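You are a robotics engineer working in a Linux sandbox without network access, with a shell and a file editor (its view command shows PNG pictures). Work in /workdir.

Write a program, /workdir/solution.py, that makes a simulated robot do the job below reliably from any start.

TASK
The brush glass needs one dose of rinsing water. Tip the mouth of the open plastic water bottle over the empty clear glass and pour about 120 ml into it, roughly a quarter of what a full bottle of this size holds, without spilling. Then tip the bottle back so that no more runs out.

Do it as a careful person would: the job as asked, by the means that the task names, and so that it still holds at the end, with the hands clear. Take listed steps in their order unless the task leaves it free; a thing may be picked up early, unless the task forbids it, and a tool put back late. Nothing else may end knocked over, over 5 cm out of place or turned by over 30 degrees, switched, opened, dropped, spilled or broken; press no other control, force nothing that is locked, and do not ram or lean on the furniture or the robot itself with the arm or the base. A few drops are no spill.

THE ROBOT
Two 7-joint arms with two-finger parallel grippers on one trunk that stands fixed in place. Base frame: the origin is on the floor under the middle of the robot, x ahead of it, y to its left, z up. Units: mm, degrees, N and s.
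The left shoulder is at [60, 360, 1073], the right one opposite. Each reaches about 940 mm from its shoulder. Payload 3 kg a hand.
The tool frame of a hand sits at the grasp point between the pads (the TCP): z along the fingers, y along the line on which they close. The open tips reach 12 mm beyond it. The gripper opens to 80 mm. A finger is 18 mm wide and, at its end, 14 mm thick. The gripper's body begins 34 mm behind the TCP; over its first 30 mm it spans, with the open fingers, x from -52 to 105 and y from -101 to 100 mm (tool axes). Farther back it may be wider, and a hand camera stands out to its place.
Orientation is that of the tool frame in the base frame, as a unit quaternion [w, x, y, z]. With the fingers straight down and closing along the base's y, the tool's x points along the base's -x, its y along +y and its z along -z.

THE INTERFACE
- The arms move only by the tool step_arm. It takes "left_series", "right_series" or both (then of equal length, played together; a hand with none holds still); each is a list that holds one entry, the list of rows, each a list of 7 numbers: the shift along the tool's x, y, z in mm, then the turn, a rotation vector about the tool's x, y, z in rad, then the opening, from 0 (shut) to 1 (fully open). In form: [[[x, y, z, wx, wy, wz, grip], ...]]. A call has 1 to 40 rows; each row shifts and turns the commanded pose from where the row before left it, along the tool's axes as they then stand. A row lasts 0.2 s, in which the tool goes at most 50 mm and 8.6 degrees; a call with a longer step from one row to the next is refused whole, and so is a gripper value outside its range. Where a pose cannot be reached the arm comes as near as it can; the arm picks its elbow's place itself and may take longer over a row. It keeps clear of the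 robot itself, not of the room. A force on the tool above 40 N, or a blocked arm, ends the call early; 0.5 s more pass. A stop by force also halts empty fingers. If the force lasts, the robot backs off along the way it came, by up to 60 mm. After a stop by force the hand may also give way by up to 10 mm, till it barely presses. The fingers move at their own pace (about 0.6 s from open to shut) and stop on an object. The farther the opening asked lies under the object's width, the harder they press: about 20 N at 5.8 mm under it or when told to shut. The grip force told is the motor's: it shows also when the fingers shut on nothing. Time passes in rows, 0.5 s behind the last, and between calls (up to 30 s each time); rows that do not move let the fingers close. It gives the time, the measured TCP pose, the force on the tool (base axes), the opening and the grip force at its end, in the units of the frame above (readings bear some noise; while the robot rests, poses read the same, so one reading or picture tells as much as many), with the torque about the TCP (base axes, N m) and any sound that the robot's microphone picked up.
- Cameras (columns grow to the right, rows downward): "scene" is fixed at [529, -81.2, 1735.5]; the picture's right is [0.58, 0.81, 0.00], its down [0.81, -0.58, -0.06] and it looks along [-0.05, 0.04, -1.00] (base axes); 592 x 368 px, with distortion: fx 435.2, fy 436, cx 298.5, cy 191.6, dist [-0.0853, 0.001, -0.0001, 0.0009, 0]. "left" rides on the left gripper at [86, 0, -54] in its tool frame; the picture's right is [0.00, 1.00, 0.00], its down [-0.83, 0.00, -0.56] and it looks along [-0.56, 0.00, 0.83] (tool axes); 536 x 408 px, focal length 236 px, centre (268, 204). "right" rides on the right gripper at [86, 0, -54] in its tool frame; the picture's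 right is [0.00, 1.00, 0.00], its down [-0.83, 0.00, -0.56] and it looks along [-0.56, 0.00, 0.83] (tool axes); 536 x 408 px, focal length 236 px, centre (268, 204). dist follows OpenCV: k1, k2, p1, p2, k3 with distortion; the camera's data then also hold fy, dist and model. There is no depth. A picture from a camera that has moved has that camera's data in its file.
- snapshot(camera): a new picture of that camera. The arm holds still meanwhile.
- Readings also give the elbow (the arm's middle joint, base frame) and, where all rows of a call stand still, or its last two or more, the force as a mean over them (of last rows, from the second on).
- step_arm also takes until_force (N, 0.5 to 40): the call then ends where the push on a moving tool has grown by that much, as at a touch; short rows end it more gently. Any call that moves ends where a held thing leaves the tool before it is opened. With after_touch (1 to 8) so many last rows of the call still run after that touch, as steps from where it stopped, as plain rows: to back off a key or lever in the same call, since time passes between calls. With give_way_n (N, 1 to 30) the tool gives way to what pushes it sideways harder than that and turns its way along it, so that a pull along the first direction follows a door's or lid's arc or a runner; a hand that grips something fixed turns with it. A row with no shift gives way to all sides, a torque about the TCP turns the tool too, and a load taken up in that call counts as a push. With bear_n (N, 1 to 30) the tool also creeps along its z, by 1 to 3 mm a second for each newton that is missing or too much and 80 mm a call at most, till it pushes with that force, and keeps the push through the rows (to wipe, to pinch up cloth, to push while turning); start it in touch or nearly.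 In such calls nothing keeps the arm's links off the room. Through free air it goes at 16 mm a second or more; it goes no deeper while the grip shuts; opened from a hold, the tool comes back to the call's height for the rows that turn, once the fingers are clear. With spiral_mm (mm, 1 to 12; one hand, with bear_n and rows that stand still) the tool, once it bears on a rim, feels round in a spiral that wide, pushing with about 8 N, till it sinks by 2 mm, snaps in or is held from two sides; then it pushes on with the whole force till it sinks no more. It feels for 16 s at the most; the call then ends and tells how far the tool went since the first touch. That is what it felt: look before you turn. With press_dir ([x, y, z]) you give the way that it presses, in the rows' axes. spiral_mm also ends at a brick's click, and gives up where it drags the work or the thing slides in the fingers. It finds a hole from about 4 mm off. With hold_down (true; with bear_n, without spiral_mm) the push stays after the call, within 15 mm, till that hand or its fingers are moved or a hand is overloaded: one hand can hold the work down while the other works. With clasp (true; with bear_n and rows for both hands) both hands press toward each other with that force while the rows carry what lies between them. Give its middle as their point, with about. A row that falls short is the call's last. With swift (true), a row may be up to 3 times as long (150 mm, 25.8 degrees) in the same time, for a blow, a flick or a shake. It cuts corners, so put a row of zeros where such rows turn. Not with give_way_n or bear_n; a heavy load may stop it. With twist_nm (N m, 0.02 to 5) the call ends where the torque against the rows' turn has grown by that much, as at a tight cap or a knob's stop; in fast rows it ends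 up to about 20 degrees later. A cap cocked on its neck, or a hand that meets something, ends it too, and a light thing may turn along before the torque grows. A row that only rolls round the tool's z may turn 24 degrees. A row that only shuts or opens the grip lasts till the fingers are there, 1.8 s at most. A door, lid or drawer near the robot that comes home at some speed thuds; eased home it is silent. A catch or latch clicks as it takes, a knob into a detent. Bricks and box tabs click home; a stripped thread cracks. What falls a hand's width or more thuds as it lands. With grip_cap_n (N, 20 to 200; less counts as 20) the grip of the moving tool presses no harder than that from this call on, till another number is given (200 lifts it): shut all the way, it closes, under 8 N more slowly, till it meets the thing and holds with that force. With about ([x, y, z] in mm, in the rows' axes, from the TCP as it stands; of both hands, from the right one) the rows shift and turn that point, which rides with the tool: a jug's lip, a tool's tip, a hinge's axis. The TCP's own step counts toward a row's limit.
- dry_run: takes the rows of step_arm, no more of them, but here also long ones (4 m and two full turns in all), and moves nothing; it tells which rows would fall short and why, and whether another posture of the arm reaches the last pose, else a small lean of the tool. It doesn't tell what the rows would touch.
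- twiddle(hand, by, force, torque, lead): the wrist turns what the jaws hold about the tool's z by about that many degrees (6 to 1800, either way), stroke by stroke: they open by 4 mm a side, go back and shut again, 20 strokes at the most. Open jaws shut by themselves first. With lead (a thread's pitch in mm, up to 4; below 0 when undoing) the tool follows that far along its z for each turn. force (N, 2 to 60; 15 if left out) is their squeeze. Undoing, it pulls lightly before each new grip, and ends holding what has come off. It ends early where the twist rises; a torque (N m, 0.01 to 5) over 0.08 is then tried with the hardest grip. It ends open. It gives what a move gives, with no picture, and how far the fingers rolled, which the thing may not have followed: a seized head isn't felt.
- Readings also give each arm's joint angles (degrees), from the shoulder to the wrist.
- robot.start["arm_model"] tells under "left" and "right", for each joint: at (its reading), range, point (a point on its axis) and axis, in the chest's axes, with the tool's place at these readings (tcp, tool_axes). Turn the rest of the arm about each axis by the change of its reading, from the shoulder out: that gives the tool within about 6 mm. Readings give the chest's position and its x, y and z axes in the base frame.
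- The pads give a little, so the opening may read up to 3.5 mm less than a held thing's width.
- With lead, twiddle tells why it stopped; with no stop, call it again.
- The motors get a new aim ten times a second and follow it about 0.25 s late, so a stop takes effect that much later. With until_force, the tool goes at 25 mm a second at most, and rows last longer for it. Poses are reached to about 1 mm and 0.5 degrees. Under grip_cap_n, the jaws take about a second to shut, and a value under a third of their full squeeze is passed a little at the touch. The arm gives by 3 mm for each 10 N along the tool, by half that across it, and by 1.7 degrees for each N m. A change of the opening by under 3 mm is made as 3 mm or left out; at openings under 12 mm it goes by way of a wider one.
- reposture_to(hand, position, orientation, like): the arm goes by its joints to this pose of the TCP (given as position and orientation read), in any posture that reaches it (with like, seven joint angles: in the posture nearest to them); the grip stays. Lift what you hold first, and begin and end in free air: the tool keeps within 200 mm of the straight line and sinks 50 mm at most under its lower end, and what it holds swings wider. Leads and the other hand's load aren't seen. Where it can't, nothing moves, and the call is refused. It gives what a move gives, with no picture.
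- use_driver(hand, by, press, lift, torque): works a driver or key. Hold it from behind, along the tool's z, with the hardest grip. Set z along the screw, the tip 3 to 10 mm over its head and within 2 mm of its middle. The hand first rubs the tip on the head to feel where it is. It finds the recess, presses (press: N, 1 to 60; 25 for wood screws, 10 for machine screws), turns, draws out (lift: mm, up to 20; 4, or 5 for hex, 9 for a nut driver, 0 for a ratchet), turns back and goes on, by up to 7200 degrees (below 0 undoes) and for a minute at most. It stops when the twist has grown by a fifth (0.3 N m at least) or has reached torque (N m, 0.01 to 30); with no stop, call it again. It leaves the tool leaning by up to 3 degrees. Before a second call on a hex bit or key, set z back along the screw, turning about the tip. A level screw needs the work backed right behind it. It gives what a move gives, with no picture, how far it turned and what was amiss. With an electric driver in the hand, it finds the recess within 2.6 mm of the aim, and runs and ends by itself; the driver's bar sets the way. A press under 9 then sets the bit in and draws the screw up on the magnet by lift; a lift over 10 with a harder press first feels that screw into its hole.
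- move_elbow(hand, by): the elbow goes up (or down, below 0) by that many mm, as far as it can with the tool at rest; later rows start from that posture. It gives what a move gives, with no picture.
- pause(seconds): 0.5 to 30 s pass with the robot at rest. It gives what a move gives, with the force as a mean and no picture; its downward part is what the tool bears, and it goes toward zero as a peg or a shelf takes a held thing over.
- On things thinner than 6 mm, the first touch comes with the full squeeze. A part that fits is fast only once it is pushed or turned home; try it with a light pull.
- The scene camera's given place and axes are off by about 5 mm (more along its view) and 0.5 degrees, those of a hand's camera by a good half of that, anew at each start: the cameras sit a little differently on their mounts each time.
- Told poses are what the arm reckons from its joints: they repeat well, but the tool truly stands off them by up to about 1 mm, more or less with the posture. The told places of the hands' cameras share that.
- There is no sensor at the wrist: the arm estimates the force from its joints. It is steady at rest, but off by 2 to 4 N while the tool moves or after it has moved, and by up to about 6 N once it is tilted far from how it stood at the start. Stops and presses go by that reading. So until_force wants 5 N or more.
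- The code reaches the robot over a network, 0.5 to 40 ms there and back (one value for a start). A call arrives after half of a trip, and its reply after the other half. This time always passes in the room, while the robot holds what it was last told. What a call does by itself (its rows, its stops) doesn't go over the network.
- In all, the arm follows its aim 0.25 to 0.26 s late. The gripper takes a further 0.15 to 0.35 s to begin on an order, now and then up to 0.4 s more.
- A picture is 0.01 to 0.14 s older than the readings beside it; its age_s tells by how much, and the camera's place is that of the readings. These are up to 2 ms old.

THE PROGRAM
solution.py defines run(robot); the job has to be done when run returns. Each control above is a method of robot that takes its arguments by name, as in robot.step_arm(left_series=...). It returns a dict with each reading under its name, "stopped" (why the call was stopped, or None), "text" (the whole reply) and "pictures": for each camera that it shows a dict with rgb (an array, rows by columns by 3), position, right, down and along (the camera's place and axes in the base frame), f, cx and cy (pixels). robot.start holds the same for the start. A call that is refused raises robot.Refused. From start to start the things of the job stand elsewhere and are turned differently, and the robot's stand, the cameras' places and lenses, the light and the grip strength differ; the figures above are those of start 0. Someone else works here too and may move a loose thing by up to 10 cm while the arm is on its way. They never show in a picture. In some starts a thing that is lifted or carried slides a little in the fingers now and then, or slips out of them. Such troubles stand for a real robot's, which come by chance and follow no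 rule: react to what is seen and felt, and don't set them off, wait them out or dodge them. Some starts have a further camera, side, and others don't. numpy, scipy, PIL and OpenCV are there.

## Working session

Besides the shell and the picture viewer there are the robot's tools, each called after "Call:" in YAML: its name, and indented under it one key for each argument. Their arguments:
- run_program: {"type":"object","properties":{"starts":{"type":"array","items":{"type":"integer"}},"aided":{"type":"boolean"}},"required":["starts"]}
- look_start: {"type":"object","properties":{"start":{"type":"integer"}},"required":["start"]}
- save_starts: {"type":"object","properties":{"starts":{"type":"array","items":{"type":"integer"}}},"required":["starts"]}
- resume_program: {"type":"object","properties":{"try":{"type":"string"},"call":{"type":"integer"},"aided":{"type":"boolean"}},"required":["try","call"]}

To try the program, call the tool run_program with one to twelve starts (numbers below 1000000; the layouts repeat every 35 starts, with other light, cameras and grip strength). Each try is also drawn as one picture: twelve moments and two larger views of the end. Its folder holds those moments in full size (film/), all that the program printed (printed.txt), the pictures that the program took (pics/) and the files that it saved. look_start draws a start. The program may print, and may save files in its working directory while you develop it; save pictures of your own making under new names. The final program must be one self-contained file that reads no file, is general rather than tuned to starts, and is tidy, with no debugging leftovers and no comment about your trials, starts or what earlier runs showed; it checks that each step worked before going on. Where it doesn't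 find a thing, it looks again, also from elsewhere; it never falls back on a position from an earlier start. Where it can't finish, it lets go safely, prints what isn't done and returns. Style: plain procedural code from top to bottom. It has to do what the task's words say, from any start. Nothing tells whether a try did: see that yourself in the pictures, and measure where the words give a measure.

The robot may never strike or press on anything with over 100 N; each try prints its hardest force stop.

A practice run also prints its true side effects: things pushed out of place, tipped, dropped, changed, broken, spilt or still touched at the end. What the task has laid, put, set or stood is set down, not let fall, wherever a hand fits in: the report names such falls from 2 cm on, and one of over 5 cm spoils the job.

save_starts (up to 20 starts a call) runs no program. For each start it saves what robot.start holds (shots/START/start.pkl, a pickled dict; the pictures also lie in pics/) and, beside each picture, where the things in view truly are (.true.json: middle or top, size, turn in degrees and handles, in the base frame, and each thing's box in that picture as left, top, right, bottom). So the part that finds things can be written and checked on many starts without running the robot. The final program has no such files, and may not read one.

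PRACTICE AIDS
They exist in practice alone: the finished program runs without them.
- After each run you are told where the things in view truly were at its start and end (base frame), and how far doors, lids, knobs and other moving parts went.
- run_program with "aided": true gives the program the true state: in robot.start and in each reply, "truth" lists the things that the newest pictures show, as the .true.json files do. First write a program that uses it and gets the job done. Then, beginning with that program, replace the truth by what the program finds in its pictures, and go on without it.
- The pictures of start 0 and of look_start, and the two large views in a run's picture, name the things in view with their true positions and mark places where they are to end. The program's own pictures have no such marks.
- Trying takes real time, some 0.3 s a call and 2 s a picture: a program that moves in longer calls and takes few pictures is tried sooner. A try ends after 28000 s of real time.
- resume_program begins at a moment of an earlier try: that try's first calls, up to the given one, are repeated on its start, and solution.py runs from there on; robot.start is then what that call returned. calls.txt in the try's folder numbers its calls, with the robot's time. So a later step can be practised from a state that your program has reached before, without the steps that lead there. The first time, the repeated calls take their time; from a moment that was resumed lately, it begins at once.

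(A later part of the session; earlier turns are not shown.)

```bash
cd /workdir && ls && cat build.sh && wc -l src/* && cat src/a_head.py src/b_geom.py
```

```text
build.sh
crops.py
dose.py
ds.py
feat0.py
fin.py
fin_dose.py
final_candidate_1.py.txt
kin.py
left.py
lib0.py
mont.py
pics
pics.py
pl.py
rep.py
runs
shots
show.py
showlog.py
solution.py
src
start0
summ.py
t_15.py
t_530.py
t_all.py
t_avg.py
t_cloth.py
t_det.py
t_disc.py
t_edge.py
t_fin.py
t_fin2.py
t_gl.py
t_gl10.py
t_gl11.py
t_gl12.py
t_gl2.py
t_gl3.py
t_gl4.py
t_gl5.py
t_gl6.py
t_gl7.py
t_gl8.py
t_gl9.py
t_gone.py
t_gone2.py
t_gone3.py
t_grey.py
t_grey2.py
t_left.py
t_lev.py
t_mount.py
t_moved.py
t_over.py
t_pad.py
t_pad2.py
t_pad3.py
t_plan.py
t_plan2.py
t_pourv.py
t_ring.py
t_ring2.py
t_ring3.py
t_ringv.py
t_rival.py
t_sl.py
t_sweep.py
t_two.py
t_v1.py
vis0.py
viz
#!/bin/bash
cd /workdir; cat src/a_head.py src/b_geom.py src/c_see.py src/d_move.py src/e_run.py "$@" > solution.py && python3 -c "import ast;ast.parse(open('solution.py').read())"
   67 src/a_head.py
  235 src/b_geom.py
  207 src/c_see.py
   66 src/d_move.py
  287 src/e_run.py
   80 src/x_collect.py
   38 src/z_dev.py
   23 src/z_inj.py
   13 src/z_inj2.py
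 1016 total
"""Pour one dose of water from the open bottle into the brush glass.

The right hand takes the bottle from the side and tips it over the glass. The
tilt is worked out from the bottle's shape and its fill; the left hand's camera
watches the level in the glass and corrects it. Lengths are in mm, angles in
degrees and volumes in ml, all in the base frame unless noted.
"""
import cv2
import numpy as np
from scipy.spatial import cKDTree
from scipy.spatial.transform import Rotation

DOSE = 120.0
TABLE_Z = 760.0
UP = np.array([0.0, 0.0, 1.0])
WORK_MIDDLE, REACH = np.array([700.0, -80.0]), 1020.0

# Shapes, as (height, radius) from the foot up.
BOTTLE_OUTSIDE = np.array([(0, 29), (6, 32), (128, 32), (142, 30), (190, 14), (213, 13)], float)
BOTTLE_INSIDE = np.array([(1, 28), (6, 31.4), (128, 31.4), (142, 29.4), (190, 13), (195, 11), (213, 11)])
BOTTLE_BODY = np.array([(0, 29), (6, 32), (128, 32), (140, 30.3)])
BOTTLE_HEIGHT, MOUTH_RADIUS, LABEL_TOP = 213.0, 11.0, 113.0
RING_HEIGHT, RING_RADIUS, RING_WIDTH = 201.0, 15.4, 4.0
GLASS_OUTSIDE = np.array([(0, 35.5), (92, 39.3)])
GLASS_INSIDE = np.array([(10.8, 33.5), (92, 37.3)])
GLASS_HEIGHT, GLASS_RADIUS = 92.0, 40.0

GRIP_HEIGHTS = 118.0, 122.0     # of the TCP over the bottle's foot; the higher one passes over the glass
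GRIP_SHORT = 4.0        # the TCP stays this far before the bottle's axis, which keeps the palm off it
GRIP_FORCE = 40.0
MOST_SLIDE = 16.0       # a bottle that has slid farther down in the fingers is put down
FAR_BACK, NEAR_BACK, LOOK_HEIGHT = 140.0, 55.0, 165.0
SAFE_Z = TABLE_Z + 320.0
OVER_TILT = 66.0        # the lip is over the glass from this tilt on, and nothing runs out yet
ENOUGH_ROOM = 10.0
HELD_BACK = 17.0        # what stays in the tipped bottle beyond what lies under its lip

# Where the left and the right camera look at the table from, one pair for each attempt, and what they aim at.
SURVEY_PLACES = np.array([[(450, 360, 1270), (500, -260, 1230)], [(540, 250, 1240), (420, -340, 1260)],
                          [(400, 220, 1270), (580, -380, 1230)]], float)
SURVEY_TARGETS = np.array([(720, 20, TABLE_Z), (720, -20, TABLE_Z)])

# The hand camera in the tool frame: its place, and its right, down and along axes as columns.
CAMERA_PLACE = np.array([86.0, 0.0, -54.0])
CAMERA_AXES = np.array([[0, 1, 0], [-0.8275, 0, -0.5615], [-0.5615, 0, 0.8275]]).T

# The line in the tool frame along which an open finger meets its pad.
PAD_EDGE = np.array([(9.5, 50, 9.5), (9.2, 50, -5), (-10, 50, -4.6)])

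# Boxes round the hand in the tool frame: fingers, body, connector, camera and wrist.
HAND_BOXES = [((-11, -62, -34), (11, 62, 12)), ((-21, -102, -105), (21, 102, -34)), ((-32, -45, -105), (32, 45, -34)),
              ((-53, -22, -86), (0, 22, -46)), ((30, -18, -100), (108, 18, -34)),
              ((-50, -50, -270), (50, 50, -105)), ((-35, -88, -145), (35, 0, -105))]
HAND_POINTS = np.vstack([np.stack(np.meshgrid(*[np.linspace(a, b, int((b - a) / 22) + 2)
                                                for a, b in zip(*box)]), -1).reshape(-1, 3)
                         for box in HAND_BOXES])


class Trouble(Exception):
    """A step didn't work; the text says which."""


def require(fact, otherwise):
    if not fact:
        raise Trouble(otherwise)


# ---------------------------------------------------------------- geometry

def heading(angle):
    return np.array([np.cos(np.radians(angle)), np.sin(np.radians(angle)), 0.0])


def bearing(vector):
    return np.degrees(np.arctan2(vector[1], vector[0]))


def turn(axis, angle):
    cross = np.array([[0, -axis[2], axis[1]], [axis[2], 0, -axis[0]], [-axis[1], axis[0], 0]])
    return np.eye(3) + np.sin(np.radians(angle)) * cross + (1 - np.cos(np.radians(angle))) * cross @ cross


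def rotation_vector(matrix):
    return Rotation.from_matrix(matrix).as_rotvec()


def on_table(xy, height=0.0):
    return np.array([xy[0], xy[1], TABLE_Z + height])


def level_hand(yaw):
    """Tool axes with level fingers that point along yaw, the camera on top."""
    return np.column_stack([UP, heading(yaw - 90), heading(yaw)])


def camera_pose(place, target, roll):
    """Tool pose that puts the camera at place, aimed at target; roll 0 has it under the hand, 90 on its left."""
    along = (target - place) / np.linalg.norm(target - place)
    right = turn(along, roll) @ heading(bearing(along) + 90)
    axes = np.column_stack([right, np.cross(along, right), along]) @ CAMERA_AXES.T
    axes = Rotation.from_matrix(axes).as_matrix()
    return place - axes @ CAMERA_PLACE, axes


def between(poses, stride, swing):
    """Poses along straight lines through the given ones, at most stride mm and swing degrees apart."""
    steps = []
    for (p0, r0), (p1, r1) in zip(poses, poses[1:]):
        twist = rotation_vector(r0.T @ r1)
        count = int(max(np.linalg.norm(p1 - p0) / stride, np.degrees(np.linalg.norm(twist)) / swing)) + 1
        for part in np.arange(1, count + 1) / count:
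            steps.append((p0 + (p1 - p0) * part, r0 @ Rotation.from_rotvec(twist * part).as_matrix()))
    return steps


def cloth_margin(cloth, places):
    """How far inside the cloth's edges each of the places lies."""
    sides = cloth[[1, 3]] - cloth[0]
    lengths = np.linalg.norm(sides, axis=1)
    along = (places - cloth[0]) @ sides.T / lengths
    return np.minimum(along, lengths - along).min(-1)


def bottle_volume(level):
    """What the upright bottle holds when filled to level."""
    heights = np.linspace(BOTTLE_INSIDE[0, 0], level, 200)
    return np.pi * np.mean(np.interp(heights, *BOTTLE_INSIDE.T) ** 2) * (level - heights[0]) / 1000


def glass_volume(level):
    heights = np.linspace(GLASS_INSIDE[0, 0], level, 50)
    return np.pi * np.mean(np.interp(heights, *GLASS_INSIDE.T) ** 2) * (level - heights[0]) / 1000


def tilt_that_keeps(volume):
    """The tilt, OVER_TILT at least, at which the bottle keeps just this volume under its lip."""
    tilts = np.arange(OVER_TILT, 101)
    heights = np.arange(BOTTLE_INSIDE[0, 0] + 0.5, BOTTLE_HEIGHT)
    radii = np.interp(heights, *BOTTLE_INSIDE.T)
    shore = MOUTH_RADIUS - (BOTTLE_HEIGHT - heights) / np.tan(np.radians(tilts))[:, None]
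    angle = np.arccos(np.clip(shore / radii, -1, 1))
    kept = (radii ** 2 * (angle - np.sin(angle) * np.cos(angle))).sum(1) / 1000
    return float(np.interp(volume, kept[::-1], tilts[::-1]))


# ---------------------------------------------------------------- planning

def arm_at(arm, angles):
    """TCP, tool axes, and each joint's point and axis at these joint angles."""
    rot, shift, points, axes = np.eye(3), np.zeros(3), [], []
    for point, axis, change in zip(arm["point"], arm["axis"], angles - arm["at"]):
        points.append(rot @ point + shift)
        axes.append(rot @ axis)
        step = turn(axis, change)
        shift = shift + rot @ (point - step @ point)
        rot = rot @ step
    return rot @ arm["tcp"] + shift, rot @ arm["tool_axes"].T, np.array(points), np.array(axes)


def solve_arm(arm, pose, angles):
    """Joint angles near the given ones that reach pose, or None."""
    for _ in range(40):
        tcp, rot, points, axes = arm_at(arm, angles)
        error = np.r_[(pose[0] - tcp) / 300, rotation_vector(pose[1] @ rot.T)]
        if np.linalg.norm(error) < 2e-3:
            return angles
        jacobian = np.vstack([np.cross(axes, tcp - points).T / 300, axes.T])
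        change = np.degrees(jacobian.T @ np.linalg.solve(jacobian @ jacobian.T + 1e-3 * np.eye(6), error))
        angles = np.clip(angles + change * min(1, 25 / np.abs(change).max()), *arm["range"].T)
    return None


def joint_room(arm, poses, angles):
    """Least distance of a joint from its stop, or of the elbow from stretched, along the poses."""
    room = np.inf
    for pose in poses:
        angles = solve_arm(arm, pose, angles)
        if angles is None:
            return -np.inf
        room = min(room, (angles - arm["range"][:, 0]).min(), (arm["range"][:, 1] - angles).min(), angles[3] - 30)
    return room


def placed(points, poses):
    """Where points that ride with the tool are at each of these poses."""
    return np.vstack([points @ rot.T + tcp for tcp, rot in poses])


def clearance(points, poses, glass):
    """Least distance of points that ride with the tool from the glass and the table."""
    points = placed(points, poses)
    aside = np.linalg.norm(points[:, :2] - glass, axis=1) - GLASS_RADIUS
    heights = points[:, 2] - TABLE_Z
    return min(np.maximum(aside, heights - GLASS_HEIGHT).min(), heights.min())


def bottle_points(foot):
    """The held bottle's surface in the tool frame, with its foot at this point of that frame."""
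    heights, angles = np.meshgrid(np.linspace(0, BOTTLE_HEIGHT, 15), np.radians(np.arange(0, 360, 30)))
    radii = np.interp(heights, *BOTTLE_OUTSIDE.T)
    return foot + np.stack([heights, radii * np.cos(angles), radii * np.sin(angles)], -1).reshape(-1, 3)


def approach_poses(bottle, yaw, height):
    """From high over the table down to the grip: over, far look, before the descent, near look, grip."""
    stations = ((FAR_BACK, SAFE_Z - TABLE_Z), (FAR_BACK, LOOK_HEIGHT), (NEAR_BACK, LOOK_HEIGHT),
                (NEAR_BACK, height), (0, height))
    return [(on_table(bottle, z) - heading(yaw) * (GRIP_SHORT + back), level_hand(yaw)) for back, z in stations]


def pour_pose(glass, pour, foot, tilt):
    """Tool pose with the bottle tipped by tilt toward pour["toward"].

    The bottle first leans over beside the glass, so that the hand swings down clear of it.
    From OVER_TILT on, its lip is over the glass, as low as the hand's room over the table allows.
    """
    forward, inward = heading(pour["toward"]), heading(pour["toward"] + 90)
    rot = turn(inward, tilt) @ level_hand(pour["toward"] + 90)
    neck = BOTTLE_HEIGHT + foot[0]
    lean, stages = np.radians(max(tilt, OVER_TILT)), [0, 45, OVER_TILT]
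    behind = neck * np.sin(lean) + MOUTH_RADIUS * np.cos(lean) + np.interp(tilt, stages, [50, 50, 8])
    lip_above = neck * np.cos(lean) - MOUTH_RADIUS * np.sin(lean)
    tcp = on_table(glass, GLASS_HEIGHT + 26 - lip_above) - forward * behind - inward * 4 - rot @ [0, foot[1], foot[2]]
    lowest = (np.vstack([HAND_POINTS, bottle_points(foot)]) @ rot[2]).min()
    tcp[2] = max(tcp[2], TABLE_Z + np.interp(tilt, stages, [pour["lift"], 20, 14]) - lowest)
    return tcp, rot


def carry_poses(start, glass, pour, foot):
    """From the lifted pose start to upright beside the glass, by way of a point farther behind it."""
    tcp, rot = pour_pose(glass, pour, foot, 0)
    return [start, (tcp - heading(pour["toward"]) * pour["detour"], rot), (tcp, rot)]


def plan_pour(arm, angles, grip, glass, foot, cloth):
    """A way to the glass, if possible over the cloth, and a direction for the pour; also the room that they leave."""
    points = np.vstack([HAND_POINTS, bottle_points(foot)])
    outward = bearing(glass - arm["point"][0, :2])
    best = None, -np.inf
    for lift, detour in ((24, 0), (24, 60), (44, 0), (44, 60)):
        for offset in (48, 55, 62, 70, 78):
            pour = {"toward": outward - offset, "lift": lift, "detour": detour}
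            way = between(carry_poses((grip[0] + UP * lift, grip[1]), glass, pour, foot), 30, 10)
            on_cloth = cloth_margin(cloth, placed(foot, way)[:, :2]).min() > 0
            way += [pour_pose(glass, pour, foot, tilt) for tilt in range(8, 89, 10)]
            room = min(clearance(points, way, glass), np.inf if on_cloth else 0.7 * ENOUGH_ROOM)
            if room > best[1]:
                room = min(room, joint_room(arm, way[::-2][::-1], angles))
            if room > best[1]:
                best = pour, room
            if room >= ENOUGH_ROOM:
                return best
    return best


def plan_grip(arm, bottle, glass, cloth):
    """The fingers' yaw and height, and the arm's posture over the bottle, that leave room for the whole job."""
    outward = bearing(bottle - arm["point"][0, :2])
    choices = []
    for height in GRIP_HEIGHTS:
        for offset in (30, 40, 20, 50, 10, 60, 0, 75, -10):
            way = approach_poses(bottle, outward + offset, height)
            gap = clearance(HAND_POINTS, between(way, 25, 10), glass)
            for swivel in (35, 20, 55, 75) if gap > 3 else ():
                seed = np.array([outward - swivel, 35 + swivel / 2, swivel, 100, 125, 50, 0])
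                angles = solve_arm(arm, way[-1], seed)
                if angles is not None and angles[4] > 0:
                    room = min(joint_room(arm, way[::-1], angles), gap, 20) - 0.01 * len(choices)
                    choices.append((room, {"yaw": outward + offset, "height": height}, way, angles))
    best = None, 3
    for room, grip, way, angles in sorted(choices, key=lambda choice: -choice[0])[:10]:
        if room <= best[1] or best[1] >= ENOUGH_ROOM:
            break
        foot = np.array([-grip["height"], 0, GRIP_SHORT])
        room = min(room, plan_pour(arm, angles, way[-1], glass, foot, cloth)[1])
        if room > best[1]:
            for pose in way[::-1]:
                angles = solve_arm(arm, pose, angles)
            best = dict(grip, posture=angles), room
    return best[0]


def plan_watch(arm, angles, glass, pour, foot):
    """Poses of the left hand, high and low, from which its camera sees the glass past the bottle, and its posture."""
    points = np.vstack([HAND_POINTS, bottle_points(foot)])
    busy = cKDTree(placed(points, [pour_pose(glass, pour, foot, tilt) for tilt in range(0, 91, 15)]))
    views = [(distance, aside) for distance in range(300, 640, 40) for aside in (44, 36, 28, 20)]
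    for distance, aside in sorted(views, key=lambda view: view[0] - 10 * view[1]):
        stand = on_table(glass) - heading(pour["toward"] - aside) * distance
        for roll in (0, 45, 80):
            low = camera_pose(stand + UP * (45 + 0.58 * distance), on_table(glass, 70), roll)
            high = camera_pose(stand + UP * 420, on_table(glass, 160), roll)
            high = high[0] + UP * max(0, SAFE_Z - placed(HAND_POINTS, [high])[:, 2].min()), high[1]
            hand = placed(HAND_POINTS, [low])
            if hand[:, 2].min() < TABLE_Z + 100 or busy.query(hand)[0].min() < 55:
                continue
            posture = solve_arm(arm, high, angles)
            if posture is not None and joint_room(arm, between([high, low], 80, 20), posture) > 6:
                return {"high": high, "low": low, "posture": posture}
    return None
```

```bash
cd /workdir && cat src/c_see.py
```

```text
# ---------------------------------------------------------------- seeing

def greyness(rgb):
    """How much less saturated than the table cloth each pixel is: 0 on the cloth, 0.1 through glass, 0.4 on water."""
    light = cv2.GaussianBlur((rgb.astype(np.float32) / 255) ** 2.2, (0, 0), 1.2)
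    red, green, blue = cv2.split(255 * light ** (1 / 2.2))
    pale, hue = blue / (0.5 * red + 0.5 * green + 4), (green + 2) / (red + 2)
    cloth = (hue > 0.3) & (hue < 0.9) & (pale < 0.5) & (red > 35)
    if cloth.sum() < 1000:
        return np.ones_like(pale)
    chosen = cloth
    for _ in range(4):
        excess = pale - np.polyval(np.polyfit(hue[chosen][::5], pale[chosen][::5], 1), hue)
        chosen = cloth & (np.abs(excess) < 4 * np.median(np.abs(excess[chosen])))
    return excess.astype(np.float32)


def project(picture, points):
    """Pixel columns and rows of base frame points."""
    rays = points - picture["position"]
    depth = np.maximum(rays @ picture["along"], 1)
    x, y = rays @ picture["right"] / depth, rays @ picture["down"] / depth
    if "dist" in picture:
        k1, k2, p1, p2, k3 = picture["dist"]
        square = np.minimum(x * x + y * y, 2)
        scale = 1 + square * (k1 + square * (k2 + square * k3))
        x, y = (x * scale + 2 * p1 * x * y + p2 * (square + 2 * x * x),
                y * scale + 2 * p2 * x * y + p1 * (square + 2 * y * y))
    return np.stack([picture["f"] * x + picture["cx"], picture.get("fy", picture["f"]) * y + picture["cy"]], -1) - 0.5


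def sample(image, pixels):
    """The image's values at a table of pixels; NaN beyond its border."""
    return cv2.remap(image, pixels.astype(np.float32), None, cv2.INTER_LINEAR, borderValue=(np.nan,) * 4)


def grid(centre, span, step):
    """Points step apart, up to span from centre along each axis, as rows."""
    axes = [np.arange(-reach, reach + step / 2, step) for reach in np.broadcast_to(span, len(centre))]
    return centre + np.stack(np.meshgrid(*axes), -1).reshape(-1, len(centre))


def normals(pixels):
    along = np.gradient(pixels, axis=1)
    return along[..., ::-1] * [-1, 1] / (np.linalg.norm(along, axis=2, keepdims=True) + 1e-9)


def contrast(image, pixels, outward):
    """For each row of pixels, by how much the image is higher just inside them than just outside."""
    return np.nan_to_num(sample(image, pixels - outward) - sample(image, pixels + outward)).mean(1)


def circles(picture, places, heights, radii, angles):
    """Pixels of points round upright axes at these places; angle 0 is the side away from the camera."""
    away = places - picture["position"][:2]
    angles = np.radians(angles) + np.arctan2(away[:, 1:], away[:, :1])
    points = places[:, :1] + radii * np.cos(angles), places[:, 1:] + radii * np.sin(angles), TABLE_Z + heights
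    return project(picture, np.stack(np.broadcast_arrays(*points), -1))


def silhouette(picture, places, shape):
    """Pixels round an upright round thing at each of these places."""
    heights = np.linspace(shape[0, 0], shape[-1, 0], 14)
    radii = np.interp(heights, *shape.T)
    reach = radii + np.gradient(radii, heights) * (picture["position"][2] - TABLE_Z - heights)
    distances = np.linalg.norm(places - picture["position"][:2], axis=1, keepdims=True)
    graze = np.degrees(np.arccos(np.clip(-reach / (distances + 1), -0.9, 0.9)))
    arc = np.linspace(-1, 1, 16)[1:-1]
    angles = np.hstack([180 + (180 - graze[:, :1]) * arc, -graze, graze[:, -1:] * arc, graze[:, ::-1]])
    order = np.r_[[0] * 14, 0:14, [13] * 14, 13:-1:-1]
    return circles(picture, places, heights[order], radii[order], angles)


def core_greyness(picture, places, name):
    """Greyness at points that the thing surely covers: its label, or the thick foot of the glass."""
    height = 85.0 if name == "bottle" else 8.0
    radii = np.resize([27.0, 18.0, 27.0, 9.0], 24)
    return sample(picture["grey"], circles(picture, places, height, radii, np.arange(0, 360, 15)))


def shape_score(picture, places, name):
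    """For each place, up to 1: how well the thing's silhouette there parts grey from cloth."""
    pixels = silhouette(picture, places, BOTTLE_BODY if name == "bottle" else GLASS_OUTSIDE)
    score = contrast(np.tanh(picture["grey"] / 0.1), pixels, 2.5 * normals(pixels))
    core = core_greyness(picture, places, name)
    amiss = 1 - core / 0.2 if name == "bottle" else np.maximum(1 - core / 0.08, (core - 0.4) / 0.15)
    return score - 0.5 * np.nan_to_num(np.clip(amiss, 0, 1)).mean(1)


def line_score(picture, places):
    """For each place: how dark the lines are that a glass there shows at its rim and round its floor."""
    light = np.log(cv2.GaussianBlur(picture["rgb"][..., 0].astype(np.float32), (0, 0), 0.7) + 10)
    score = 0
    for height, radius, span in ((GLASS_HEIGHT - 0.5, 38.3, 177), (9.3, 33.0, 80)):
        pixels = circles(picture, places, height, radius, np.linspace(-span, span, span // 3))
        aside = 2 * normals(pixels)
        dark = (sample(light, pixels + aside) + sample(light, pixels - aside)) / 2 - sample(light, pixels)
        score = score + np.nan_to_num(np.clip(dark, -0.3, 0.3)).mean(1)
    return score


def fit(pictures, guess, name):
    """The thing's place near guess, each picture fitted by itself, and how well the pictures show it there."""
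    fits, scores, weights = [], [], []
    for picture in pictures:
        best = guess
        for span, step in ((15, 1.5), (1.5, 0.5)):
            places = grid(best, span, step)
            score = shape_score(picture, places, name)
            if name == "glass":
                score = 0.6 * score + 2 * line_score(picture, places)
            best = places[np.argmax(score)]
        fits.append(best)
        scores.append(max(score.max(), 0.01))
        weights.append((scores[-1] / np.linalg.norm(on_table(best) - picture["position"])) ** 4)
    return np.average(fits, 0, weights), sum(scores)


def search(pictures, places, name):
    """The best fit among these places, and how well the pictures show the thing there."""
    score = sum(np.maximum(shape_score(picture, places, name), -0.2) for picture in pictures)
    fits = []
    for _ in range(5):
        peak = places[np.argmax(score)]
        fits.append(fit(pictures, peak, name))
        score[np.linalg.norm(places - peak, axis=1) < 30] = -np.inf
    return max(fits, key=lambda found: found[1])


def find_cloth(pictures):
    """The corners of the evenly checked cloth that all these pictures show on the table, or None."""
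    cells = grid(WORK_MIDDLE, 600, 5).reshape(241, 241, 2)
    even = np.ones((241, 241), bool)
    for picture in pictures:
        pixels = project(picture, np.dstack([cells, np.full(even.shape, TABLE_Z)]))
        colour = cv2.GaussianBlur(sample(cv2.blur(picture["rgb"].astype(np.float32), (3, 3)), pixels), (9, 9), 2)
        hue = colour[..., 1] / (colour[..., 0] + 1)
        even &= np.isfinite(hue) & (np.abs(cv2.GaussianBlur(sample(picture["grey"], pixels), (3, 3), 1)) < 0.07)
        if even.any():
            even &= np.abs(hue - np.median(hue[even])) < 0.1
    even = cv2.morphologyEx(even.astype(np.uint8), cv2.MORPH_OPEN, np.ones((9, 9))) > 0
    return cv2.boxPoints(cv2.minAreaRect(cells[even].astype(np.float32))) if even.sum() > 4000 else None


def hand_view(picture, seat):
    """A hand camera's picture with the camera's data in the tool frame."""
    right, down, along = CAMERA_AXES.T
    return dict(picture, position=CAMERA_PLACE + seat, right=right, down=down, along=along)


def camera_seat(pictures):
    """How far a hand camera sits off its nominal place, from where it shows the open fingers meet their dark pads."""
    light = sum(np.log(cv2.GaussianBlur(picture["rgb"][..., 1].astype(np.float32), (0, 0), 0.8) + 10)
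                for picture in pictures)
    view, seat = hand_view(pictures[0], 0), np.zeros(3)
    edge = np.vstack([PAD_EDGE[1] + (end - PAD_EDGE[1]) * np.linspace(0.1, 0.85, 10)[:, None] for end in PAD_EDGE[::2]])
    edge = np.vstack([edge, edge * [1, -1, 1]])
    outward = np.sign(edge) * [0, 0.6, 0]
    for span, step, darkness in ((9, 0.6, 1.6), (0.9, 0.1, 1)):
        seats = grid(seat, span, step)
        finger, pad = (sample(light, project(view, edge + side - seats[:, None])) for side in (outward, -outward))
        seat = seats[np.argmax((finger - darkness * pad).mean(1))]
    return seat


def find_ring(view, guess, span):
    """The middle of the yellow ring on the bottle's neck in the tool frame, within span of guess, or None."""
    red, green, blue = cv2.split(cv2.GaussianBlur(view["rgb"].astype(np.float32), (0, 0), 0.8))
    yellow = np.clip(((np.minimum(red, 1.1 * green) - blue) / (red + 15) - 0.3) / 0.35, 0, 1)
    arc, rise = np.linspace(-0.8, 0.8, 8), np.linspace(-0.6, 0.6, 6)
    heights = RING_WIDTH / 2 * np.r_[[-1] * 8, rise, [1] * 8, -rise]
    outward = np.repeat([[0, 1], [1, 0], [0, -1], [-1, 0]], [8, 6, 8, 6], 0)
    ring, scale = guess, view["f"] / (guess[2] - view["position"][2])
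    for span, step, gap in ((span, 1.0, 1.3 * scale), ((1.2, 1.2, 4), 0.3, 0.5 * scale), ((0.3, 0.3, 1), 0.1, 2.5)):
        rings = grid(ring, span, step)
        back = view["position"] - rings
        graze = np.arccos(RING_RADIUS / np.linalg.norm(back[:, 1:], axis=1, keepdims=True))
        angles = np.arctan2(back[:, 2:], back[:, 1:2]) + graze * np.r_[arc, [1] * 6, -arc, [-1] * 6]
        band = np.stack(np.broadcast_arrays(heights, RING_RADIUS * np.cos(angles), RING_RADIUS * np.sin(angles)), -1)
        score = contrast(cv2.GaussianBlur(yellow, (0, 0), gap / 2), project(view, rings[:, None] + band), gap * outward)
        ring = rings[np.argmax(score - 0.006 * np.linalg.norm((rings - guess)[:, 1:], axis=1))]
    return ring if score.max() > 0.33 else None


def bottle_level(view, ring):
    """The height over the held bottle's foot at which the far edge of the water shows, and how clearly."""
    levels = np.arange(LABEL_TOP - 5, 186, 0.25)[:, None]
    radii, angles = np.interp(levels, *BOTTLE_INSIDE.T), np.radians(np.linspace(25, 155, 40))
    shore = np.stack(np.broadcast_arrays(levels - RING_HEIGHT, radii * np.cos(angles), radii * np.sin(angles)), -1)
    pixels = project(view, ring + shore)
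    score = contrast(np.clip(view["grey"], 0, 0.4), pixels, 3 * normals(pixels))
    return levels[np.argmax(score), 0], score.max()


def glass_level(picture, empty, glass):
    """The height of the water in the glass, from the far edge of what has changed since it was empty, or None."""
    now, before = (cv2.GaussianBlur(view["rgb"].astype(np.float32), (0, 0), 0.8) + 4 for view in (picture, empty))
    tint = np.linalg.norm(now / now.sum(2, keepdims=True) - before / before.sum(2, keepdims=True), axis=2)
    light = np.log(now.sum(2) / before.sum(2))
    change = np.hypot(tint, 0.4 * (light - np.median(light)))
    levels = np.arange(GLASS_INSIDE[0, 0] + 1, 85, 0.25)[:, None]
    pixels = circles(picture, glass[None], levels, np.interp(levels, *GLASS_INSIDE.T), np.linspace(-62, 62, 40))
    outward = normals(pixels)
    score = contrast(np.minimum(change / 0.07, 1), pixels + 0.75 * outward, 1.5 * outward)
    return levels[np.argmax(score), 0] if score.max() > 0.2 else None
```

```bash
cd /workdir && cat src/d_move.py
```

```text
# ---------------------------------------------------------------- moving

def read_arm(start, hand):
    arm = {name: np.array(value, float) for name, value in start["arm_model"][hand].items()}
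    arm["point"] += start["chest position"]
    arm["tcp"] += start["chest position"]
    arm["axis"] /= np.linalg.norm(arm["axis"], axis=1)[:, None]
    return arm


def tool_pose(job, hand):
    w, x, y, z = job["reply"][hand + "_orientation"]
    return np.array(job["reply"][hand + "_position"], float), Rotation.from_quat([x, y, z, w]).as_matrix()


def joint_angles(job, hand):
    return np.array(job["reply"][hand + "_joint angles"], float)


def miss(job, hand, pose):
    """How far the hand is from pose, in mm; a degree counts as 2 mm."""
    tcp, rot = tool_pose(job, hand)
    return max(np.linalg.norm(tcp - pose[0]), 2 * np.degrees(np.linalg.norm(rotation_vector(rot.T @ pose[1]))))


def play(job, hand, steps, **options):
    """Run one row for each pose. True if the hand ends at the last one."""
    rows, (tcp, rot) = [], job["aim"][hand]
    for next_tcp, next_rot in steps:
        rows.append(np.r_[rot.T @ (next_tcp - tcp), rotation_vector(rot.T @ next_rot), job["opening"][hand]].tolist())
        tcp, rot = next_tcp, next_rot
    for first in range(0, len(rows), 40):
        job["reply"] = job["robot"].step_arm(**{hand + "_series": [rows[first:first + 40]]}, **options)
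        if job["reply"]["stopped"]:
            break
    arrived = not job["reply"]["stopped"] and miss(job, hand, steps[-1]) < 4
    job["aim"][hand] = steps[-1] if arrived else tool_pose(job, hand)
    return arrived


def move(job, hand, poses, stride=40, swing=7, **options):
    """Go in straight lines through the poses. True if the hand ends at the last one."""
    return play(job, hand, between([job["aim"][hand]] + poses, stride, swing), **options)


def reposture(job, hand, pose, posture):
    """Go by the joints to a pose in free air, in the posture nearest to the given one."""
    x, y, z, w = Rotation.from_matrix(pose[1]).as_quat().tolist()
    try:
        job["reply"] = job["robot"].reposture_to(hand=hand, position=pose[0].tolist(), orientation=[w, x, y, z],
                                                 like=posture.tolist())
    except job["robot"].Refused:
        return False
    job["aim"][hand] = tool_pose(job, hand)
    return miss(job, hand, pose) < 10


def set_fingers(job, opening):
    job["opening"]["right"] = opening
    play(job, "right", [job["aim"]["right"]] * 2, grip_cap_n=GRIP_FORCE)


def wait(job, seconds):
    job["reply"] = job["robot"].pause(seconds=seconds)
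```

```bash
cd /workdir && cat src/e_run.py
```

```text
def look(job, camera):
    """A new picture with its greyness; a hand camera's place allows for how it sits on its mount."""
    picture = job["robot"].snapshot(camera=camera)["pictures"][camera]
    picture = {key: np.array(value) if isinstance(value, (list, tuple)) else value for key, value in picture.items()}
    picture["grey"] = greyness(picture["rgb"])
    if camera != "scene":
        if camera not in job["seat"]:
            job["seat"][camera] = camera_seat([job["robot"].start["pictures"][camera], picture])
        picture["position"] = picture["position"] + tool_pose(job, camera)[1] @ job["seat"][camera]
    return picture


# ---------------------------------------------------------------- checking

def beside_bottle(job, places):
    return places[np.linalg.norm(places - job["bottle"], axis=1) > 70]


def check_place(job, name, pictures):
    """Raises Trouble if these pictures show the thing clearly better elsewhere than where it stood."""
    places = grid(job[name], 108, 6)
    places = places[np.linalg.norm(places - job[name], axis=1) < 110]
    place, score = search(pictures, beside_bottle(job, places) if name == "glass" else places, name)
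    needed = max(0.45, fit(pictures, job[name], name)[1]) + 0.15 * len(pictures)
    if np.linalg.norm(place - job[name]) > 25 and score > needed:
        job[name] = place
        raise Trouble("the %s has been moved" % name)


def locate(job, name, picture):
    """Take the thing's place from a picture that has to show it about where it stood."""
    place, score = fit([picture], fit([picture], job[name], name)[0], name)
    require(score > 0.35, "the %s isn't seen where it stood" % name)
    job[name] = place


def look_round(job):
    """Check with three cameras that neither thing has been moved, and take the bottle's place from the right one."""
    pictures = [look(job, camera) for camera in ("right", "left", "scene")]
    check_place(job, "bottle", pictures)
    locate(job, "bottle", pictures[0])
    check_place(job, "glass", pictures)


def ring_before_hand(job, span):
    """Take the standing bottle's place from its neck ring, which has to show within span of where it's expected."""
    tcp, rot = tool_pose(job, "right")
    view = hand_view(look(job, "right"), job["seat"]["right"])
    ring = find_ring(view, rot.T @ (on_table(job["bottle"], RING_HEIGHT) - tcp), (4, span, span))
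    require(ring is not None, "the bottle's neck isn't seen before the hand")
    job["bottle"] = (tcp + rot @ ring)[:2]


def tilt_now(job):
    return np.degrees(np.arccos(np.clip(job["aim"]["right"][1][2, 0], -1, 1)))


def gauge(job):
    """See how far down the bottle sits in the fingers, and how full it is. False if its neck isn't seen there."""
    view = hand_view(look(job, "right"), job["seat"]["right"])
    ring = find_ring(view, np.array([RING_HEIGHT - job["height"] - 12, 0, GRIP_SHORT]), (18, 3, 3))
    if ring is None:
        return False
    job["foot"][0] = ring[0] - RING_HEIGHT
    if tilt_now(job) < 2 and not job["poured"]:
        job["levels"].append(bottle_level(view, ring))
    return True


def slide(job):
    return -job["foot"][0] - job["height"]


def foot_height(job):
    return job["aim"]["right"][0][2] + job["foot"][0] - TABLE_Z


def check_hold(job, allowed):
    """Raises Trouble unless the bottle is in the fingers and has slid down by no more than allowed."""
    require(gauge(job), "the bottle has slipped")
    require(slide(job) < allowed, "the bottle has slid in the fingers")


# ---------------------------------------------------------------- the steps

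def survey(job, camera_places):
    """Find the cloth, the bottle and the glass with both hands' cameras and the scene camera."""
    for hand, place, target in zip(("left", "right"), camera_places, SURVEY_TARGETS):
        require(reposture(job, hand, camera_pose(place, target, 0), job["arm"][hand]["at"]),
                "the %s hand can't get to its view of the table" % hand)
    pictures = [look(job, camera) for camera in ("left", "right", "scene")]
    job["cloth"] = find_cloth(pictures[:2])
    require(job["cloth"] is not None, "the table cloth isn't found")
    places = grid(WORK_MIDDLE, 600, 6)
    in_reach = np.linalg.norm(places - job["arm"]["right"]["point"][0, :2], axis=1) < REACH
    places = places[in_reach & (cloth_margin(job["cloth"], places) > 0)]
    job["bottle"], score = search(pictures, places, "bottle")
    require(score > 0.9, "the bottle isn't found")
    job["glass"], score = search(pictures, beside_bottle(job, places), "glass")
    require(score > 1.0, "the glass isn't found")


def take_bottle(job):
    """Come at the bottle from the side, looking at it and at the glass on the way, and grip it."""
    for _ in range(2):
        grip = plan_grip(job["arm"]["right"], job["bottle"], job["glass"], job["cloth"])
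        require(grip, "there is no room to take the bottle")
        way = approach_poses(job["bottle"], grip["yaw"], grip["height"])
        require(reposture(job, "right", way[0], grip["posture"]), "the hand can't get over the bottle")
        look_round(job)
    require(move(job, "right", way[1:2]), "the way down to the bottle is blocked")
    look_round(job)

    for stations, stride, span in ((slice(2, 4), 30, 14), (slice(4, 5), 15, 8)):
        way = approach_poses(job["bottle"], grip["yaw"], grip["height"])
        require(move(job, "right", way[stations], stride), "the way to the bottle is blocked")
        ring_before_hand(job, span)

    set_fingers(job, 0.0)
    job.update(holding=True, height=grip["height"], foot=np.array([-grip["height"], 0, GRIP_SHORT]))
    job["trail"].append(way[-1])
    require(50 < job["reply"]["right_finger_gap"] < 68, "the fingers haven't closed on the bottle")
    check_hold(job, 6)


def carry_to(job, pose):
    """Take the upright bottle to pose, with its foot as high as planned however it sits in the fingers."""
    tcp = on_table(pose[0], job["pour"]["lift"] - job["foot"][0])
    require(move(job, "right", [(tcp, pose[1])], 15, 5), "the bottle's way is blocked")
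    job["bottle"] = (tcp + pose[1] @ job["foot"])[:2]


def bring_to_glass(job):
    """Carry the bottle low over the table, leg by leg, to beside the glass, and bring the left camera to watch."""
    home = job["trail"][-1]
    job["pour"], room = plan_pour(job["arm"]["right"], joint_angles(job, "right"), home, job["glass"], job["foot"],
                                  job["cloth"])
    require(room > 0, "there is no room to pour")
    watch = plan_watch(job["arm"]["left"], joint_angles(job, "left"), job["glass"], job["pour"], job["foot"])
    require(watch and reposture(job, "left", watch["high"], watch["posture"]), "the left hand can't watch the glass")

    carry_to(job, home)
    check_hold(job, 8)
    for pose in between(carry_poses(job["aim"]["right"], job["glass"], job["pour"], job["foot"]), 40, 15):
        check_place(job, "glass", [look(job, "left")])
        carry_to(job, pose)
        job["trail"].append(pose)
        check_hold(job, MOST_SLIDE)

    job["left_up"] = watch["high"]
    require(move(job, "left", [watch["low"]]), "the left hand's way is blocked")


def aim_at_glass(job):
    """Aim the pour at where the left camera now sees the glass, and give that picture."""
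    picture = look(job, "left")
    check_place(job, "glass", [picture])
    locate(job, "glass", picture)
    job["pour"]["glass"] = job["glass"]
    return picture


def tip(job, tilt, pace):
    """Tip the bottle to this tilt, by pace degrees a row."""
    tilts = np.linspace(tilt_now(job), tilt, int(abs(tilt - tilt_now(job)) / pace) + 2)[1:]
    poses = [pour_pose(job["pour"]["glass"], job["pour"], job["foot"], angle) for angle in tilts]
    require(move(job, "right", poses, 15), "the bottle can't be tipped")


def measure(job, empty, expected, sure):
    """What is in the glass: as seen, within the bounds that the bottle's tilt sets."""
    picture = look(job, "left")
    check_place(job, "glass", [picture])
    level = glass_level(picture, empty, job["glass"])
    seen = glass_volume(level) if level else expected if sure else 0
    job["poured"] = max(np.clip(seen, expected - 35 if sure else -np.inf, expected + 35), 1)
    return job["poured"]


def pour_dose(job):
    """Tip the bottle over the glass in ever smaller portions till the glass holds the dose."""
    level, clarity = max(job["levels"], key=lambda reading: reading[1])
    sure = clarity > 0.1 and level > LABEL_TOP + 4
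    fill = bottle_volume(max(level, LABEL_TOP + 4) if clarity > 0.1 else 175)
    aim_at_glass(job)
    for tilt in np.linspace(0, OVER_TILT, 4)[1:]:
        tip(job, tilt, 3)
        check_hold(job, MOST_SLIDE)
    empty = aim_at_glass(job)

    kept = fill + 20
    tip(job, tilt_that_keeps(kept), 1)
    while True:
        kept -= np.clip(0.7 * (DOSE - job["poured"]) - 1.5, 2, 35)
        require(kept > 0, "the bottle is empty")
        tip(job, tilt_that_keeps(kept), 0.3)
        wait(job, 2.5)
        if measure(job, empty, fill - kept - HELD_BACK, sure) > DOSE - 2:
            tip(job, OVER_TILT, 2)
            wait(job, 1.5)
            if measure(job, empty, fill - kept - HELD_BACK, sure) > DOSE - 15:
                return
            tip(job, tilt_that_keeps(kept + 20), 1)
        gauge(job)
        require(job["reply"]["right_finger_gap"] > 40, "the bottle has slipped")


def carry_back(job):
    """Take the upright bottle back the way it came, for as long as it hangs well in the fingers and the way is free."""
    while job["trail"] and gauge(job) and slide(job) < MOST_SLIDE and foot_height(job) > 8:
        way = between([job["aim"]["right"], job["trail"].pop()], 20, 10)
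        if clearance(np.vstack([HAND_POINTS, bottle_points(job["foot"]) + [30, 0, 0]]), way, job["glass"]) < 0:
            return
        carry_to(job, way[-1])


def set_down(job):
    """Lower the bottle till it bears on the table, and open the fingers."""
    for _ in range(3):
        tcp, rot = job["aim"]["right"]
        touched = not move(job, "right", [(on_table(tcp, job["height"] - 6), rot)], 4, until_force=5)
        if not touched or not gauge(job) or foot_height(job) < 4:
            break
    set_fingers(job, 1.0)
    job["holding"] = False


def withdraw(job):
    """Take the open right hand up and back, clear of the bottle."""
    tcp, rot = job["aim"]["right"]
    if tcp[2] < SAFE_Z - 20:
        back = np.clip(FAR_BACK - (job["bottle"] - tcp[:2]) @ rot[:2, 2], 0, FAR_BACK)
        height = max(LOOK_HEIGHT, tcp[2] - TABLE_Z)
        stations = (min(back, 10), height), (back, height), (back, SAFE_Z - TABLE_Z)
        move(job, "right", [(on_table(tcp - rot[:, 2] * away, z), rot) for away, z in stations], 20)
    return job["aim"]["right"][0][2] > SAFE_Z - 40


def clear_away(job):
    """From wherever the job stands: tip the bottle back, put it down and take both hands up. True if they are clear."""
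    try:
        if job["holding"] and tilt_now(job) > 2:
            if not gauge(job):
                job["pour"]["lift"] += 25
            tip(job, min(tilt_now(job), OVER_TILT), 2)
            tip(job, 0, 4)
        if job["left_up"]:
            move(job, "left", [job["left_up"]])
            job["left_up"] = None
        if job["holding"]:
            carry_back(job)
    except (Trouble, job["robot"].Refused) as trouble:
        print("While putting the bottle back:", trouble)
    if job["holding"]:
        move(job, "right", [(job["aim"]["right"][0], level_hand(bearing(job["aim"]["right"][1][:, 2])))])
        set_down(job)
    return withdraw(job)


def run(robot):
    job = {"robot": robot, "reply": robot.start, "opening": {"left": 1.0, "right": 1.0}, "seat": {},
           "holding": False, "trail": [], "left_up": None, "levels": [], "poured": 0}
    job["arm"] = {hand: read_arm(robot.start, hand) for hand in ("left", "right")}
    job["aim"] = {hand: tool_pose(job, hand) for hand in ("left", "right")}

    for camera_places in [*SURVEY_PLACES] * 4:
        done = False
        try:
            survey(job, camera_places)
            take_bottle(job)
            bring_to_glass(job)
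            pour_dose(job)
            done = True
        except (Trouble, robot.Refused) as trouble:
            print("Stopped:", trouble)
        clear = clear_away(job)
        if job["poured"] or not clear:
            break

    if not done:
        print("Not done: the glass holds about %.0f of %.0f ml." % (job["poured"], DOSE))
    elif not clear:
        print("Not done: the dose is poured, but the right hand isn't clear of the bottle.")
    elif fit([look(job, "right")], job["bottle"], "bottle")[1] < 0.3:
        print("Not sure: the dose is poured, but the bottle isn't seen standing.")
    else:
        print("Poured about %.0f ml and put the bottle down." % job["poured"])
```

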